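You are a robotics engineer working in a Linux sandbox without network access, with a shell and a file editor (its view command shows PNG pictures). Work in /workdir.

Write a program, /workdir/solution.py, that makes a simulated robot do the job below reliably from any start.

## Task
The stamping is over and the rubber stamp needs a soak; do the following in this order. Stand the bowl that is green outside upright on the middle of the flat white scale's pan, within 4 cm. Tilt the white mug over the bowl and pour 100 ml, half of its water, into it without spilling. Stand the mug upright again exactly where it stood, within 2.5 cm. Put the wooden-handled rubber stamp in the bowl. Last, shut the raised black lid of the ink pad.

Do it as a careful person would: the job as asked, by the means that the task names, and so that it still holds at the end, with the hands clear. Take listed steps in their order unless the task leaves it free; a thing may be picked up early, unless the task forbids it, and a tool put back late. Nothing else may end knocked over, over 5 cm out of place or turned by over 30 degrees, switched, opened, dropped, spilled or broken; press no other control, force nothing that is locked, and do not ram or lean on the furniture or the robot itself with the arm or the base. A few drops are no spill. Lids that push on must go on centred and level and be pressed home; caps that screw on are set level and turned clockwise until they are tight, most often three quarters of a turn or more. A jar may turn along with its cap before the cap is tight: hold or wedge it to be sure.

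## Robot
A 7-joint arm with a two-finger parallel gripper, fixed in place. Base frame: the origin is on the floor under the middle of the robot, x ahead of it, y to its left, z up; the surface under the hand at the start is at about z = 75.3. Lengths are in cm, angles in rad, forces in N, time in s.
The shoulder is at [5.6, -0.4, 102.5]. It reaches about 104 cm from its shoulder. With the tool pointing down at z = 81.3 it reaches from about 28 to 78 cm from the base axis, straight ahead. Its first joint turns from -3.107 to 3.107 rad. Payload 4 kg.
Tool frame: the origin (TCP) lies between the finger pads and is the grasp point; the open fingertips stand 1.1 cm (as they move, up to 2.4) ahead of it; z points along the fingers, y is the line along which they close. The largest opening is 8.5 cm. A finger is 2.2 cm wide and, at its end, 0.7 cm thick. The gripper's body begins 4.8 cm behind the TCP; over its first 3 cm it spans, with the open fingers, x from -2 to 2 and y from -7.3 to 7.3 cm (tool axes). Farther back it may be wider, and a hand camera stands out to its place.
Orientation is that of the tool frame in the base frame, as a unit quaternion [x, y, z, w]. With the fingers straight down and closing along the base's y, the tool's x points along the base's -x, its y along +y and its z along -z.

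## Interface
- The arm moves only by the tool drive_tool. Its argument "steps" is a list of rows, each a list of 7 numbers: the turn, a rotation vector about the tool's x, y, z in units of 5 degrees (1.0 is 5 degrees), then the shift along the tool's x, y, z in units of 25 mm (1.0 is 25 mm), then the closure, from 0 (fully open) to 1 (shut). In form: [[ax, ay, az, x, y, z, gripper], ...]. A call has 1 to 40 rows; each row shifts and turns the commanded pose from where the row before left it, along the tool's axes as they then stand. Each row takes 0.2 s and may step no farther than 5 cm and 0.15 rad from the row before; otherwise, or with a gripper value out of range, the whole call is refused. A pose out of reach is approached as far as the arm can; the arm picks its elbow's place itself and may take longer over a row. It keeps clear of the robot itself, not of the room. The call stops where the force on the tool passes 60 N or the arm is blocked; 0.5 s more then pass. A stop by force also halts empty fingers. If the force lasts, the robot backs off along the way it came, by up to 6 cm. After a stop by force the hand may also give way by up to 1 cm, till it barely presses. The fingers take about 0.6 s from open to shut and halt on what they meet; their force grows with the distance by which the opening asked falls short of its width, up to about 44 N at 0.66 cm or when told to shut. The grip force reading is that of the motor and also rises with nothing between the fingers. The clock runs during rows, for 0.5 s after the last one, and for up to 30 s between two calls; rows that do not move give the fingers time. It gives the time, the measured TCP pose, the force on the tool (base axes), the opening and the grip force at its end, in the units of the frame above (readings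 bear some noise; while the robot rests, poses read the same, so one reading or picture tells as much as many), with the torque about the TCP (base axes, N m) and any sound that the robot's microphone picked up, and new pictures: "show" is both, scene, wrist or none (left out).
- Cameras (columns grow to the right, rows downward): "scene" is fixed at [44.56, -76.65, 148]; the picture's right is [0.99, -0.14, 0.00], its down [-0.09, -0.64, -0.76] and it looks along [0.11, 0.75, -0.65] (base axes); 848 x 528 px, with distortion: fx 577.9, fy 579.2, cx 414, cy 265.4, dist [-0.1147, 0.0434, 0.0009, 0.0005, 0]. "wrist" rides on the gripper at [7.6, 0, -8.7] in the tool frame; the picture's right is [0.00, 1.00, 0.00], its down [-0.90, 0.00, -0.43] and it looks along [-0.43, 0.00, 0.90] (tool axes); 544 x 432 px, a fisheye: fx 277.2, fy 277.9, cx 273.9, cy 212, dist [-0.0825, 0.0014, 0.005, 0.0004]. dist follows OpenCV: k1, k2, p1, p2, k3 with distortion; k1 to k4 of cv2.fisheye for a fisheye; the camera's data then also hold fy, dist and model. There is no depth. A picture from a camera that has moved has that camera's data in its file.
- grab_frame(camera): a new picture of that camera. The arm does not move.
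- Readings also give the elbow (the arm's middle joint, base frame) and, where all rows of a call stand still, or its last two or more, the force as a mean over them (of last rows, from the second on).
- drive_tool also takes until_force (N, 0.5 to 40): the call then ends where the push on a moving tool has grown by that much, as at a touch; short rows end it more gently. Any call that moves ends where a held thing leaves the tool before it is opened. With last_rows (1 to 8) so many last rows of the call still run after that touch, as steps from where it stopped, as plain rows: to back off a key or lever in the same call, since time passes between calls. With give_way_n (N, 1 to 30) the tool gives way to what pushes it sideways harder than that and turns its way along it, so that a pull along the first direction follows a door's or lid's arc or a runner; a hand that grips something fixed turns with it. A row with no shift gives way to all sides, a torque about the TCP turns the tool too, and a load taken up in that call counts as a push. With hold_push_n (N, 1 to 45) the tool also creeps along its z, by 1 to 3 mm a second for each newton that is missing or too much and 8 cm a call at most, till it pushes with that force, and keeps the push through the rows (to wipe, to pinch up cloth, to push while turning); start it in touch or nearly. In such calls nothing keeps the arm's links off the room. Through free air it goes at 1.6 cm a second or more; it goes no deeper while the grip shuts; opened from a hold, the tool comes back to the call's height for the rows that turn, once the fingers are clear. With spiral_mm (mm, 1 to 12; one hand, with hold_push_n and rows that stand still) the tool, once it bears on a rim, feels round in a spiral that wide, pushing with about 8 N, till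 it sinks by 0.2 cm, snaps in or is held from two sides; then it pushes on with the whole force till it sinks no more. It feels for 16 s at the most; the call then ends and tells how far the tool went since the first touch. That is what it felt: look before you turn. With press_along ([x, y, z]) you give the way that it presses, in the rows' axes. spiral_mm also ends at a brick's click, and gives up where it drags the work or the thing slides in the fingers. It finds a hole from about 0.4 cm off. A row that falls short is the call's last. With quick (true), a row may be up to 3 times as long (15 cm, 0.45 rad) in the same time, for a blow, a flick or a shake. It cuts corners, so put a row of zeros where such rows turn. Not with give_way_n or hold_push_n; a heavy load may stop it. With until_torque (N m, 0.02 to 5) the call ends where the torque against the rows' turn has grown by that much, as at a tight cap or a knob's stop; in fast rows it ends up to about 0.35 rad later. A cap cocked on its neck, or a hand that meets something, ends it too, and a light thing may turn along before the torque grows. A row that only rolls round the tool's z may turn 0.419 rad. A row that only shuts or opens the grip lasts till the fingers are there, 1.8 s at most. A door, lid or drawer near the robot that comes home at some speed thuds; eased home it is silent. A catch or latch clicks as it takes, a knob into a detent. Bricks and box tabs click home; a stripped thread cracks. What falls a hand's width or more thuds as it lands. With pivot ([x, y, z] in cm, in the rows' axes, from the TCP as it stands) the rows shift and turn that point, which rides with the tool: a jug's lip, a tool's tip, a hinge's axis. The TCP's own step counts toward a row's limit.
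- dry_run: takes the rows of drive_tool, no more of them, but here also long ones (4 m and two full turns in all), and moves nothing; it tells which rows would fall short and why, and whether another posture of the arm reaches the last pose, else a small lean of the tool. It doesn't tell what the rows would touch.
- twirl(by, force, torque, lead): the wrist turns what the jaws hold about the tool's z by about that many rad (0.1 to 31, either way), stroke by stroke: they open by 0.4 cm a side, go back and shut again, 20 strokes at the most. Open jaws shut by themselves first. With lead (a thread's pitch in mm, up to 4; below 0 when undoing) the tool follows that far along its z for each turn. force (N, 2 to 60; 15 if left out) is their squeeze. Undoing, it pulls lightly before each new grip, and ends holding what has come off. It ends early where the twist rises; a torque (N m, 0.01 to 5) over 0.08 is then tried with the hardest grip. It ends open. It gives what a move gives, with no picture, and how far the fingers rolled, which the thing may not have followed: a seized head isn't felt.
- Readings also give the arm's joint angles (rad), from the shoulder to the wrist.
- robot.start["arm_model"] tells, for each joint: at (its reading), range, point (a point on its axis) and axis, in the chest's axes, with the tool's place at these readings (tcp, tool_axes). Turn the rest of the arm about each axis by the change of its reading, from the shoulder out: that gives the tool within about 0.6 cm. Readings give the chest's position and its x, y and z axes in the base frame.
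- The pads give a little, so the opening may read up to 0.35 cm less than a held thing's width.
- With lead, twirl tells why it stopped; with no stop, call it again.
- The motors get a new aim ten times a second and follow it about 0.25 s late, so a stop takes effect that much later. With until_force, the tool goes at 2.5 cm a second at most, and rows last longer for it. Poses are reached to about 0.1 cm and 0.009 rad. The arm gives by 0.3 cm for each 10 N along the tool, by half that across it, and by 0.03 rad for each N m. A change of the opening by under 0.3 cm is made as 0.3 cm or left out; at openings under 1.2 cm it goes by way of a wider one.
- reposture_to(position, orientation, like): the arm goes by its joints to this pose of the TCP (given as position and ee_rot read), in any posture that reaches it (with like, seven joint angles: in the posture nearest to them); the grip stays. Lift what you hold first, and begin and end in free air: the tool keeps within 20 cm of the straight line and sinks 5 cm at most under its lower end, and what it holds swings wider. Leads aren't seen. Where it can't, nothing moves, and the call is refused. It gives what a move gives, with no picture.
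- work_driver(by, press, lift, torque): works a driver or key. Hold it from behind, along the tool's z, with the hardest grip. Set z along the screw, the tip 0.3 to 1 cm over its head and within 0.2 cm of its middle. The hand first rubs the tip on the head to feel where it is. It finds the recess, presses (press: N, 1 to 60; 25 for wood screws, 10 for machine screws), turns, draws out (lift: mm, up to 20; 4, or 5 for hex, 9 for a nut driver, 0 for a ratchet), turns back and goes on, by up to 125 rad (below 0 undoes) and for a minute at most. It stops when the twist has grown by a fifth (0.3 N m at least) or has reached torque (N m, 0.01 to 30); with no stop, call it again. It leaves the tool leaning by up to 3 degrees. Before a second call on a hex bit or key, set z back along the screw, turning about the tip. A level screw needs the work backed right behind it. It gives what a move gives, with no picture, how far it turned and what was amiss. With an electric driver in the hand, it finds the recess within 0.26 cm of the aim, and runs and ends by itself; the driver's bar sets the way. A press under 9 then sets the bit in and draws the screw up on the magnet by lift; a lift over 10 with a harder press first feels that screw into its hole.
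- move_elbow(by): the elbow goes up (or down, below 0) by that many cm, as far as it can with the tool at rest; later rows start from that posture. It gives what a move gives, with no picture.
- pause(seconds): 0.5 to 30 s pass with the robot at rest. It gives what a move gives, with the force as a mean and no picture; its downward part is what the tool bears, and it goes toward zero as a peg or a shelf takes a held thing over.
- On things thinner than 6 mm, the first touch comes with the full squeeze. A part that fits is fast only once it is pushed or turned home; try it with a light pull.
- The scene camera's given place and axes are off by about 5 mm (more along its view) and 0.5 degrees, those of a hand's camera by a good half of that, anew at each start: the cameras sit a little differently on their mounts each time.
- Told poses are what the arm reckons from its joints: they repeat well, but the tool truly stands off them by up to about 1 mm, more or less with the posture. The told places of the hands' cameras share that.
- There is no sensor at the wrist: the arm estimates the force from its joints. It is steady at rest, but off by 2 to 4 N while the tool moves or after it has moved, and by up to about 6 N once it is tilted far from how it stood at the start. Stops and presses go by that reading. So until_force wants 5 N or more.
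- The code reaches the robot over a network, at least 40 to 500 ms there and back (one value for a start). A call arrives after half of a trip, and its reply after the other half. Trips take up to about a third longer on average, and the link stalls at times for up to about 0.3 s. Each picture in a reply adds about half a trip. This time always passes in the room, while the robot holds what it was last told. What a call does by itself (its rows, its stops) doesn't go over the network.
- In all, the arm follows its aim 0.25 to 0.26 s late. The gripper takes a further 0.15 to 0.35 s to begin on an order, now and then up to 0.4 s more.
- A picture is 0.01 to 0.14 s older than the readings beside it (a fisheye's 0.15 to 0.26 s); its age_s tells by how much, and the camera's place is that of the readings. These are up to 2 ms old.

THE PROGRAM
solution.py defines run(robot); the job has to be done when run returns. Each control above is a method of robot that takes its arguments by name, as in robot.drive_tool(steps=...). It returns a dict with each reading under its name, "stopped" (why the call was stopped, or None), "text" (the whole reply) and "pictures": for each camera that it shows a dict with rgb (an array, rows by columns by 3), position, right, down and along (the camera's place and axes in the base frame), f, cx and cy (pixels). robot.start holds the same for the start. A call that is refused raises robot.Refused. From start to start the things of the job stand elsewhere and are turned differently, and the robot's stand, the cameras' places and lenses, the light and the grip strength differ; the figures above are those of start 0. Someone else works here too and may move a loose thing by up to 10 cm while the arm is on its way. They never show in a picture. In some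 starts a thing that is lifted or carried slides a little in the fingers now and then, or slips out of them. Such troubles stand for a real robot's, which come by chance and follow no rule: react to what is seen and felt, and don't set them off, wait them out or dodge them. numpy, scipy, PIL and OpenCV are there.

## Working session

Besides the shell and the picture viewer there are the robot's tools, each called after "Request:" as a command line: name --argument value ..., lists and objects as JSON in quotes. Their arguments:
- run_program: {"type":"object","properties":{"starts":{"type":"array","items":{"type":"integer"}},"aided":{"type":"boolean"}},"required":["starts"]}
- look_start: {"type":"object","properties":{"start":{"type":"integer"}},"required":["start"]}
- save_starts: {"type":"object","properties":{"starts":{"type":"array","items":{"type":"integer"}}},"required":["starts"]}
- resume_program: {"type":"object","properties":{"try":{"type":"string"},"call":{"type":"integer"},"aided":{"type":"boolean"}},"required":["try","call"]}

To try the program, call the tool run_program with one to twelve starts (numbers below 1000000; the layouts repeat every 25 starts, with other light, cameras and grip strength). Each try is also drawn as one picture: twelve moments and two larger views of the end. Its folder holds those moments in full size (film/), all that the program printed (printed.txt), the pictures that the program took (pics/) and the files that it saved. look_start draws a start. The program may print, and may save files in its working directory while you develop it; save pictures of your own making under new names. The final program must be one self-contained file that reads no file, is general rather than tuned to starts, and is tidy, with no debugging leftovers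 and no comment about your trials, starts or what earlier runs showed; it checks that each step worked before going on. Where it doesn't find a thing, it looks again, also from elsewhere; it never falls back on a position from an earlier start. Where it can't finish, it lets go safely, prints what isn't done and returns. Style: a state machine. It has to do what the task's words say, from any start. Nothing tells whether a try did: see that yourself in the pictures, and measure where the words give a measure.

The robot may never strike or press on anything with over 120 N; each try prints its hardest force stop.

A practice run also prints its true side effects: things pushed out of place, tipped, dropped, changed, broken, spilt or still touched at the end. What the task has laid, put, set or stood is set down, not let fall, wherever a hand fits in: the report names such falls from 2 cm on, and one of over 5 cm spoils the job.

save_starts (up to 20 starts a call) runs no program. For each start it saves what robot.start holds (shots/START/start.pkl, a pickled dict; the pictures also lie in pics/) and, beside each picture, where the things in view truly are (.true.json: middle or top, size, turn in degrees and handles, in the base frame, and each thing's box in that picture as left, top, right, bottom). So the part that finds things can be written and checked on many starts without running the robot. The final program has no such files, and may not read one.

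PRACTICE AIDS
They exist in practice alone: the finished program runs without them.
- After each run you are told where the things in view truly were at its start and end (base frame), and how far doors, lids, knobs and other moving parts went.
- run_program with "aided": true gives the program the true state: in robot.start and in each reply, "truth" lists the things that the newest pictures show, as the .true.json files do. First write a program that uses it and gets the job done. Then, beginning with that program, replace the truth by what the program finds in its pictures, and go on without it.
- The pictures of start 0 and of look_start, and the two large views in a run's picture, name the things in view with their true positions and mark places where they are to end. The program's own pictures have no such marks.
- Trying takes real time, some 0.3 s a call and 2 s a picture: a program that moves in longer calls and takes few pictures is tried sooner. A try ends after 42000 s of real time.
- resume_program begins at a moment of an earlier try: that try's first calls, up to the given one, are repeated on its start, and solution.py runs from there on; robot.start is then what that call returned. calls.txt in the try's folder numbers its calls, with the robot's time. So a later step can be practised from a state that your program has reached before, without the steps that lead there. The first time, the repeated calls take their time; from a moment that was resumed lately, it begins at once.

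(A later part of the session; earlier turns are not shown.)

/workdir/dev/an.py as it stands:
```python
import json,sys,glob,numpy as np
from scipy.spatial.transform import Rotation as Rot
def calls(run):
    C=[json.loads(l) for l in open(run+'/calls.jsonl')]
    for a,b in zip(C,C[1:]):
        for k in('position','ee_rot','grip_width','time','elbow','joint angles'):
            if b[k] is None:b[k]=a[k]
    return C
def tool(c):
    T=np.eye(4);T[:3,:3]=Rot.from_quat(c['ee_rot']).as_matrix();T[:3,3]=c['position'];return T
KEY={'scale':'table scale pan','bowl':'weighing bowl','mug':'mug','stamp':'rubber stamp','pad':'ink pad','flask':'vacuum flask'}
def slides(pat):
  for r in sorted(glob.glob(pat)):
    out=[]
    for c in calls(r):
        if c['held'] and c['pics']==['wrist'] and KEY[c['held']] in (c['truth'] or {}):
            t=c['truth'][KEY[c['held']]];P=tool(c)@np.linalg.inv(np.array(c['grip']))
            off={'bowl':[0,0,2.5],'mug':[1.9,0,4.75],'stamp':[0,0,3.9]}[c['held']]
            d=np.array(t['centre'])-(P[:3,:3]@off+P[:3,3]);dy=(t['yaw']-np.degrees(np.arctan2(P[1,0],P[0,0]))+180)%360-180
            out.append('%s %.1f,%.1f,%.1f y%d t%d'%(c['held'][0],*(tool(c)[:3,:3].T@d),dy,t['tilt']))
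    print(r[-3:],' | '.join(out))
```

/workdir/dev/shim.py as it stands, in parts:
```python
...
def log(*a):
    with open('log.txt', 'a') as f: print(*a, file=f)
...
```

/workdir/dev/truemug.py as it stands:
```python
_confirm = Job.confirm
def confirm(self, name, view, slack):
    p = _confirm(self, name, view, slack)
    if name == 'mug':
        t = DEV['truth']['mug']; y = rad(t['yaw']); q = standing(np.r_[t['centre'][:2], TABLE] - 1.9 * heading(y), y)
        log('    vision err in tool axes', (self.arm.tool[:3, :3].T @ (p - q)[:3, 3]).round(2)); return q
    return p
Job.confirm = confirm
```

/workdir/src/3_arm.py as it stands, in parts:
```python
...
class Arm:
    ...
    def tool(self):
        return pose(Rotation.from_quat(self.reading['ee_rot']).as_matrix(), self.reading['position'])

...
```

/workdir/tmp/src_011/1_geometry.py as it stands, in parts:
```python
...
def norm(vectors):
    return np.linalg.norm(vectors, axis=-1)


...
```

Request:
run_program --starts '[311,317,213,310,323,309]' --aided true

```text
start 311: the program ran to its end; ended at 256 s after 141 calls; force stops 0; side effects: none; picture: runs/012_start311/film.png
truly, at the start (base frame, cm): weighing bowl middle [72.0, 5.0, 77.5], turned 180.0 degrees; table scale pan top [78.0, -24.7, 76.8], turned 0.0 degrees; mug middle [56.2, 2.0, 79.7], turned -180.0 degrees; rubber stamp middle [64.4, -48.5, 78.9], turned 143.0 degrees; ink pad lid middle [45.4, -27.9, 79.6], turned to 100.0 degrees (shut 0.0, open 180.0); lid middle [61.0, -16.0, 78.6], turned -172.0 degrees; batch card middle [45.5, -13.5, 75.1], turned -2.0 degrees; sponge middle [33.0, -2.0, 76.6]; sample box middle [61.0, -16.0, 76.9], turned -172.0 degrees; marker pen middle [37.8, 8.0, 75.9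], turned 105.0 degrees; marker cap middle [32.8, 6.6, 75.9], turned 105.0 degrees; ink pad middle [45.8, -33.1, 75.8], turned 4.0 degrees
truly, at the end (base frame, cm): weighing bowl middle [78.6, -24.6, 79.3], turned 145.0 degrees; table scale pan top [78.0, -24.7, 76.8], turned 0.0 degrees; mug middle [56.3, 2.2, 79.7], turned -177.0 degrees; rubber stamp middle [77.7, -26.5, 80.5], turned 154.0 degrees; ink pad lid middle [45.8, -33.1, 77.2], turned to -0.0 degrees (shut 0.0, open 180.0); lid middle [61.0, -16.0, 78.6], turned -172.0 degrees; sample box middle [61.0, -16.0, 76.9], turned -172.0 degrees; batch card middle [45.5, -13.5, 75.1], turned -2.0 degrees; fitted cord lock slider middle [78.7, -2.1, 75.3], slid to -0.0 (shut 0.0, open 0.3); finished cord lock middle [79.5, -2.5, 75.3], turned -115.0 degrees; fitted cord lock slider middle [80.7, -7.6, 75.3], slid to -0.0 (shut 0.0, open 0.3); finished cord lock middle [81.5, -7.5, 75.3], turned -80.0 degrees; table scale middle [78.0, -26.5, 75.9], turned 0.0 degrees; sponge middle [33.0, -2.0, 76.6]; marker pen middle [37.8, 8.0, 75.9], turned 105.0 degrees; ink pad middle [45.8, -33.1, 75.8], turned 4.0 degrees
truly, parts that move: ink pad lid turns from 0 (shut) to 180 (open) degrees: 100 at the start, -0 to 100 on the way, -0 at the end; table scale tare button slides from 0 (shut) to 2 (open) mm: -0 at the start, -0 to -0 on the way, -0 at the end; fitted cord lock slider slides from 0 (shut) to 3 (open) mm: -0 at the start, -0 to -0 on the way, -0 at the end
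Done; the scale showed 100 ml.

start 317: the program ran to its end; ended at 264 s after 141 calls; force stops 0; side effects: none; picture: runs/012_start317/film.png
truly, at the start (base frame, cm): weighing bowl middle [77.0, 5.0, 77.5], turned 180.0 degrees; table scale pan top [83.0, -24.7, 76.8], turned 0.0 degrees; mug middle [61.2, 2.0, 79.7], turned 180.0 degrees; rubber stamp middle [58.6, -56.1, 78.9], turned 7.0 degrees; ink pad lid middle [50.4, -27.9, 79.6], turned to 100.0 degrees (shut 0.0, open 180.0); flask cup middle [33.0, -57.0, 94.2], turned 180.0 degrees; vacuum flask middle [33.0, -57.0, 85.4], turned 180.0 degrees; ink pad middle [50.7, -33.2, 75.8], turned 4.0 degrees; batch card middle [50.5, -13.5, 75.1], turned -2.0 degrees
truly, at the end (base frame, cm): weighing bowl middle [82.8, -24.8, 79.3], turned -176.0 degrees; table scale pan top [83.0, -24.7, 76.8], turned 0.0 degrees; mug middle [61.4, 2.0, 79.7], turned -176.0 degrees; rubber stamp middle [82.8, -24.8, 81.8], turned 32.0 degrees; ink pad lid middle [50.7, -33.1, 77.2], turned to -0.0 degrees (shut 0.0, open 180.0); lid middle [66.0, -16.0, 78.6], turned -172.0 degrees; sample box middle [66.0, -16.0, 76.9], turned -172.0 degrees; batch card middle [50.5, -13.5, 75.1], turned -2.0 degrees; fitted cord lock slider middle [83.7, -2.2, 75.3], slid to -0.0 (shut 0.0, open 0.3); finished cord lock middle [84.5, -2.5, 75.3], turned -115.0 degrees; fitted cord lock slider middle [85.7, -7.7, 75.3], slid to -0.0 (shut 0.0, open 0.3); finished cord lock middle [86.5, -7.5, 75.3], turned -80.0 degrees; sponge middle [38.0, -2.0, 76.6]; marker pen middle [42.8, 8.0, 75.9], turned 105.0 degrees; table scale middle [83.0, -26.5, 75.9], turned 0.0 degrees; ink pad middle [50.7, -33.1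, 75.8], turned 4.0 degrees
truly, parts that move: ink pad lid turns from 0 (shut) to 180 (open) degrees: 100 at the start, -0 to 100 on the way, -0 at the end; table scale tare button slides from 0 (shut) to 2 (open) mm: -0 at the start, -0 to -0 on the way, -0 at the end; fitted cord lock slider slides from 0 (shut) to 3 (open) mm: -0 at the start, -0 to -0 on the way, -0 at the end
Done; the scale showed 101 ml.

start 213: the program ran to its end; ended at 416 s after 185 calls; force stops 0; side effects: none; picture: runs/012_start213/film.png
truly, at the start (base frame, cm): weighing bowl middle [90.0, 8.0, 77.5], turned 90.0 degrees; table scale pan top [60.3, 2.0, 76.8], turned -90.0 degrees; mug middle [87.0, 23.8, 79.7], turned 90.0 degrees; rubber stamp middle [33.0, 7.2, 78.9], turned 19.0 degrees; ink pad lid middle [57.1, 34.6, 79.6], turned to 100.0 degrees (shut 0.0, open 180.0); table scale tare button middle [49.9, -3.5, 76.9], slid to -0.0 (shut 0.0, open 0.2); table scale middle [58.5, 2.0, 75.9], turned -90.0 degrees; lid middle [71.5, -13.0, 78.1], turned 95.0 degrees
truly, at the end (base frame, cm): weighing bowl middle [61.2, 2.4, 79.3], turned 81.0 degrees; mug middle [86.8, 23.9, 79.7], turned 91.0 degrees; rubber stamp middle [61.2, 2.6, 81.8], turned 2.0 degrees; ink pad lid middle [52.0, 34.3, 77.2], turned to -0.0 degrees (shut 0.0, open 180.0); lid middle [69.0, 19.0, 78.6], turned 98.0 degrees; sample box middle [69.0, 19.0, 76.9], turned 98.0 degrees; table scale middle [58.5, 2.0, 75.9], turned -90.0 degrees; fitted cord lock slider middle [77.4, -0.7, 75.3], slid to -0.0 (shut 0.0, open 0.3); finished cord lock middle [77.5, -1.5, 75.3], turned -170.0 degrees; fitted cord lock slider middle [82.9, 1.3, 75.3], slid to -0.0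 (shut 0.0, open 0.3); finished cord lock middle [82.5, 0.5, 75.3], turned 155.0 degrees; finished cord lock middle [76.5, -7.0, 75.3], turned 50.0 degrees; finished cord lock middle [81.0, -5.0, 75.3], turned 110.0 degrees; fitted cord lock slider middle [81.8, -4.7, 75.3], slid to -0.0 (shut 0.0, open 0.3); lid middle [71.5, -13.0, 78.1], turned 95.0 degrees; table scale tare button middle [49.9, -3.5, 76.9], slid to -0.0 (shut 0.0, open 0.2)
truly, parts that move: ink pad lid turns from 0 (shut) to 180 (open) degrees: 100 at the start, -0 to 100 on the way, -0 at the end; table scale tare button slides from 0 (shut) to 2 (open) mm: -0 at the start, -0 to -0 on the way, -0 at the end; fitted cord lock slider slides from 0 (shut) to 3 (open) mm: -0 at the start, -0 to -0 on the way, -0 at the end
pick_bowl: the bowl has been moved
weigh: the scale has been moved
Done; the scale showed 103 ml.

start 310: the program ran to its end; ended at 281 s after 157 calls; force stops 0; side effects: none; picture: runs/012_start310/film.png
truly, at the start (base frame, cm): weighing bowl middle [72.0, 5.0, 77.5], turned 180.0 degrees; table scale pan top [78.0, -24.7, 76.8], turned 0.0 degrees; mug middle [56.2, 2.0, 79.7], turned 180.0 degrees; rubber stamp middle [70.9, -53.9, 78.9], turned -155.0 degrees; ink pad lid middle [45.4, -27.9, 79.6], turned to 100.0 degrees (shut 0.0, open 180.0); sponge middle [33.0, -2.0, 76.6]; marker pen middle [37.8, 8.0, 75.9], turned 105.0 degrees; marker cap middle [32.8, 6.6, 75.9], turned 105.0 degrees; batch card middle [45.5, -13.5, 75.1], turned -2.0 degrees
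truly, at the end (base frame, cm): weighing bowl middle [78.4, -24.6, 79.3], turned 149.0 degrees; table scale pan top [78.0, -24.7, 76.8], turned 0.0 degrees; mug middle [57.5, 2.7, 79.7], turned 175.0 degrees; rubber stamp middle [78.4, -24.5, 81.8], turned -164.0 degrees; ink pad lid middle [45.7, -33.1, 77.2], turned to -0.0 degrees (shut 0.0, open 180.0); lid middle [61.0, -16.0, 78.6], turned -172.0 degrees; sample box middle [61.0, -16.0, 76.9], turned -172.0 degrees; batch card middle [45.5, -13.5, 75.1], turned -2.0 degrees; finished cord lock middle [79.5, -2.5, 75.3], turned -115.0 degrees; fitted cord lock slider middle [80.7, -7.7, 75.3], slid to -0.0 (shut 0.0, open 0.3); finished cord lock middle [81.5, -7.5, 75.3], turned -80.0 degrees; table scale middle [78.0, -26.5, 75.9], turned 0.0 degrees; sponge middle [33.0, -2.0, 76.6]; marker pen middle [37.8, 8.0, 75.9], turned 105.0 degrees; ink pad middle [45.8, -33.2, 75.8], turned 4.0 degrees; finished cord lock middle [85.0, -4.0, 75.3], turned -160.0 degrees
truly, parts that move: ink pad lid turns from 0 (shut) to 180 (open) degrees: 100 at the start, -0 to 100 on the way, -0 at the end; table scale tare button slides from 0 (shut) to 2 (open) mm: -0 at the start, -0 to -0 on the way, -0 at the end; fitted cord lock slider slides from 0 (shut) to 3 (open) mm: -0 at the start, -0 to -0 on the way, -0 at the end
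Done; the scale showed 96 ml.

start 323: the program ran to its end; ended at 283 s after 141 calls; force stops 0; side effects: none; picture: runs/012_start323/film.png
truly, at the start (base frame, cm): weighing bowl middle [77.0, 5.0, 77.5], turned 180.0 degrees; table scale pan top [83.0, -24.7, 76.8], turned 0.0 degrees; mug middle [61.2, 2.0, 79.7], turned 180.0 degrees; rubber stamp middle [73.9, -47.9, 78.9], turned -51.0 degrees; ink pad lid middle [50.4, -27.9, 79.6], turned to 100.0 degrees (shut 0.0, open 180.0); sponge middle [38.0, -2.0, 76.6]; marker pen middle [42.8, 8.0, 75.9], turned 105.0 degrees; marker cap middle [37.8, 6.6, 75.9], turned 105.0 degrees; batch card middle [50.5, -13.5, 75.1], turned -2.0 degrees; lid middle [66.0, -16.0, 78.6], turned -172.0 degrees; sample box middle [66.0, -16.0, 76.9], turned -172.0 degrees
truly, at the end (base frame, cm): weighing bowl middle [83.1, -25.5, 79.3], turned -176.0 degrees; table scale pan top [83.0, -24.7, 76.8], turned 0.0 degrees; mug middle [62.4, 2.0, 79.7], turned 171.0 degrees; rubber stamp middle [83.1, -25.4, 81.8], turned -62.0 degrees; ink pad lid middle [50.7, -33.1, 77.2], turned to -0.0 degrees (shut 0.0, open 180.0); lid middle [66.0, -16.0, 78.6], turned -172.0 degrees; sample box middle [66.0, -16.0, 76.9], turned -172.0 degrees; batch card middle [50.5, -13.5, 75.1], turned -2.0 degrees; fitted cord lock slider middle [83.7, -2.2, 75.3], slid to -0.0 (shut 0.0, open 0.3); finished cord lock middle [84.5, -2.5, 75.3], turned -115.0 degrees; fitted cord lock slider middle [85.7, -7.7, 75.3], slid to -0.0 (shut 0.0, open 0.3); finished cord lock middle [86.5, -7.5, 75.3], turned -80.0 degrees; table scale middle [83.0, -26.5, 75.9], turned 0.0 degrees; sponge middle [38.0, -2.0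, 76.6]; ink pad middle [50.7, -33.2, 75.8], turned 4.0 degrees; marker pen middle [42.8, 8.0, 75.9], turned 105.0 degrees
truly, parts that move: ink pad lid turns from 0 (shut) to 180 (open) degrees: 100 at the start, -0 to 100 on the way, -0 at the end; table scale tare button slides from 0 (shut) to 2 (open) mm: -0 at the start, -0 to -0 on the way, -0 at the end; fitted cord lock slider slides from 0 (shut) to 3 (open) mm: -0 at the start, -0 to -0 on the way, -0 at the end
Done; the scale showed 98 ml.

start 309: the program ran to its end; ended at 271 s after 154 calls; force stops 0; side effects: none; picture: runs/012_start309/film.png
truly, at the start (base frame, cm): weighing bowl middle [82.0, 5.0, 77.5], turned 180.0 degrees; table scale pan top [88.0, -24.7, 76.8], turned 0.0 degrees; mug middle [66.2, 2.0, 79.7], turned 180.0 degrees; rubber stamp middle [71.8, -39.3, 78.9], turned 72.0 degrees; ink pad lid middle [55.4, -27.9, 79.6], turned to 100.0 degrees (shut 0.0, open 180.0); marker cap middle [42.8, 6.5, 75.9], turned 105.0 degrees; marker pen middle [47.8, 8.0, 75.9], turned 105.0 degrees; sponge middle [43.0, -2.0, 76.6]
truly, at the end (base frame, cm): weighing bowl middle [89.0, -24.8, 79.3], turned 139.0 degrees; table scale pan top [88.0, -24.7, 76.8], turned 0.0 degrees; mug middle [66.9, 1.8, 79.7], turned -175.0 degrees; rubber stamp middle [89.1, -24.8, 81.8], turned 61.0 degrees; ink pad lid middle [55.8, -33.1, 77.2], turned to -0.0 degrees (shut 0.0, open 180.0); lid middle [71.0, -16.0, 78.6], turned -172.0 degrees; sample box middle [71.0, -16.0, 76.9], turned -172.0 degrees; batch card middle [55.5, -13.5, 75.1], turned -2.0 degrees; fitted cord lock slider middle [88.7, -2.2, 75.3], slid to -0.0 (shut 0.0, open 0.3); finished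 cord lock middle [89.5, -2.5, 75.3], turned -115.0 degrees; fitted cord lock slider middle [90.7, -7.7, 75.3], slid to -0.0 (shut 0.0, open 0.3); finished cord lock middle [91.5, -7.5, 75.3], turned -80.0 degrees; table scale middle [88.0, -26.5, 75.9], turned 0.0 degrees; sponge middle [43.0, -2.0, 76.6]; ink pad middle [55.8, -33.2, 75.8], turned 4.0 degrees; marker pen middle [47.8, 8.0, 75.9], turned 105.0 degrees
truly, parts that move: ink pad lid turns from 0 (shut) to 180 (open) degrees: 100 at the start, -0 to 100 on the way, -0 at the end; table scale tare button slides from 0 (shut) to 2 (open) mm: -0 at the start, -0 to -0 on the way, -0 at the end; fitted cord lock slider slides from 0 (shut) to 3 (open) mm: -0 at the start, -0 to -0 on the way, -0 at the end
pick_bowl: the bowl has been moved
Done; the scale showed 94 ml.
```

```bash
cd /workdir
cat > dev/rep.py <<'E'
import sys;sys.path.insert(0,'/workdir/dev')
from data import *
for r in sorted(glob.glob('/workdir/runs/%s*'%sys.argv[1])):
    L=open(r+'/log.txt').read().split('\n')
    print(r.split('start')[-1],[l.split('poured')[1].split()[0]+'@'+l.split('tilt')[1].strip()[:4] for l in L if 'cpu' in l and l.split('poured')[1].split()[0]!='tilt'],'disp',[l.split()[-1] for l in L if 'display@' in l],[l.strip()[4:] for l in L if 'EXC' in l],[l.split('axes')[1] for l in L if 'vision err' in l])
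    o=[];last=None
    for c in calls(r):
        if c['held'] and c['pics']==['wrist'] and KEY[c['held']] in (c['truth'] or {}):
            t=c['truth'][KEY[c['held']]];P=tool(c)@np.linalg.inv(np.array(c['grip']))
            off={'bowl':[0,0,2.5],'mug':[1.9,0,4.75],'stamp':[0,0,3.9]}[c['held']]
            d=tool(c)[:3,:3].T@(np.array(t['centre'])-(P[:3,:3]@off+P[:3,3]))
            if last is None or last[0]!=c['held'] or np.linalg.norm(d-last[1])>.25:o.append('%s@%d %.1f,%.1f,%.1f t%d'%(c['held'][0],c['n'],*d,t['tilt']))
            last=c['held'],d
    if o:print('     ',' | '.join(o))
E
python3 dev/rep.py 012; grep -B6 -A3 "scale has been" runs/012_start213/log.txt | cut -c1-120; sed -n '/place_stamp/,/check_lid/p' runs/012_start311/log.txt | cut -c1-120
```

```text
213 ['0.0@0.0', '0@0.0', '58@58.0', '103@65.0'] disp ['223', '223', '281', '281', '326', '326'] ["Trouble('the bowl has been moved')", "Trouble('the scale has been moved')"] [' [0.38 0.16 0.45]', ' [0.36 0.19 0.42]', ' [0.38 0.15 0.46]', ' [0.38 0.19 0.46]']
      b@38 -0.7,0.1,1.5 t6 | m@70 0.1,-0.0,0.0 t0 | m@113 -0.6,-0.1,0.5 t2 | m@127 -1.0,0.0,0.8 t2 | s@159 -0.3,-0.1,-0.1 t0
309 ['0@0.0', '54@58.0', '94@65.6'] disp ['223', '223', '277', '277', '317', '317'] ["Trouble('the bowl has been moved')"] [' [ 0.02 -0.06  0.02]', ' [-0.01  0.11 -0.01]']
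      b@38 0.6,-0.4,0.2 t5 | m@69 0.1,0.0,0.0 t0 | m@83 0.3,0.1,0.5 t2 | s@128 -0.0,0.0,-0.1 t0
310 ['0@0.0', '23@58.0', '76@67.0', '96@71.0'] disp ['223', '223', '246', '246', '299', '299', '319', '319'] [] [' [0.12 0.12 0.12]', ' [-0.05  0.03 -0.04]']
      b@25 0.6,-0.4,-0.1 t6 | m@56 0.0,0.1,0.0 t0 | m@70 0.4,-0.0,0.7 t8 | m@98 0.2,-0.2,1.1 t9 | s@131 0.0,-0.0,0.0 t0
311 ['0@0.0', '60@58.0', '100@64.6'] disp ['223', '223', '283', '283', '323', '323'] [] [' [0.18 0.49 0.17]', ' [0.3  0.37 0.29]']
      b@25 0.5,-0.5,-0.0 t8 | m@56 -0.1,-0.1,0.2 t1 | s@115 -0.3,-0.5,-0.4 t12
317 ['0@0.0', '57@58.0', '101@65.1'] disp ['223', '223', '280', '280', '324', '324'] [] [' [-0.26  0.04 -0.25]', ' [0.03 0.25 0.03]']
      b@25 0.5,0.2,-0.2 t6 | m@56 0.1,0.0,-0.0 t1 | m@70 0.1,0.1,0.2 t1 | s@115 0.1,-0.0,-0.0 t0
323 ['0@0.0', '47@58.0', '98@66.8'] disp ['223', '223', '270', '270', '321', '321'] [] [' [-0.3  -0.04 -0.28]', ' [0.19 0.41 0.19]']
      b@25 0.4,0.3,-0.2 t6 | m@56 0.0,-0.1,0.0 t0 | m@84 0.4,-0.2,0.7 t4 | s@115 0.1,0.1,0.3 t0
    find@63 mug 1 best 0.59 old 0.59 d 0.6 [87.5, 22.2, 75.0, 88.6, 0.0]
    vision err in tool axes [0.36 0.19 0.42]
    find@63 flask 2 best 0.16 global None
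  cpu 1.8 {'mug': [87.0, 21.9, 75.0, 89.8, 0.0]} poured  tilt 
STATE weigh call 64 t 137.2 q [-0.25, 1.35, -0.92, 0.92, 0.3, 0.48, 0.86]
    find@70 scale 1 best 0.34 old 0.33 d -1.0 None
  EXC Trouble('the scale has been moved')
  cpu 1.5 {} poured 0.0 tilt 0.0
STATE recover call 70 t 151.6 q [-1.36, 1.13, -1.26, 1.69, 0.27, 0.69, 1.22]
  cpu 0.1 {} poured  tilt 
STATE place_stamp call 110 t 207.2 q [-0.72, 0.98, -0.02, 1.19, -0.03, 0.45, 0.09]
    find@115 bowl 1 best 0.54 old 0.54 d 0.2 [78.65, -25.1, 76.8, 0.0, 0.0]
  cpu 0.2 {'stamp': [78.85, -25.0, 78.0, -30.0, 0.0]} poured  tilt 
STATE check_stamp call 119 t 226.6 q [-0.23, 0.9, 0.12, 1.06, 0.04, 0.68, -0.26]
    find@123 stamp 1 best 0.43 old 0.23 d 3.7 [77.05, -28.2, 77.9, 84.0, 0.0]
  cpu 0.7 {'stamp': [77.05, -28.2, 77.9, 84.0, 0.0]} poured  tilt 
STATE check_lid call 123 t 228.8 q [-0.34, 0.76, -0.02, 1.27, 0.03, 0.59, -0.02]
```

```bash
cd /workdir && ls && wc -l src/*.py && cat build.sh
```

```text
build.sh
dev
pics
runs
shots
solution.py
src
start0
tmp
  161 src/1_geometry.py
  317 src/2_vision.py
  192 src/3_arm.py
  486 src/4_job.py
 1156 total
#!/bin/bash
# build.sh [fake] [log] [nopour]
V=src/2_vision.py; X=""
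for a in "$@"; do case $a in fake) V=dev/fake_vision.py;; log) X="$X dev/shim.py";; *) X="$X dev/$a.py";; esac; done
cat src/1_geometry.py $V src/3_arm.py src/4_job.py $X > solution.py
python3 -c "import solution" && wc -l solution.py
```

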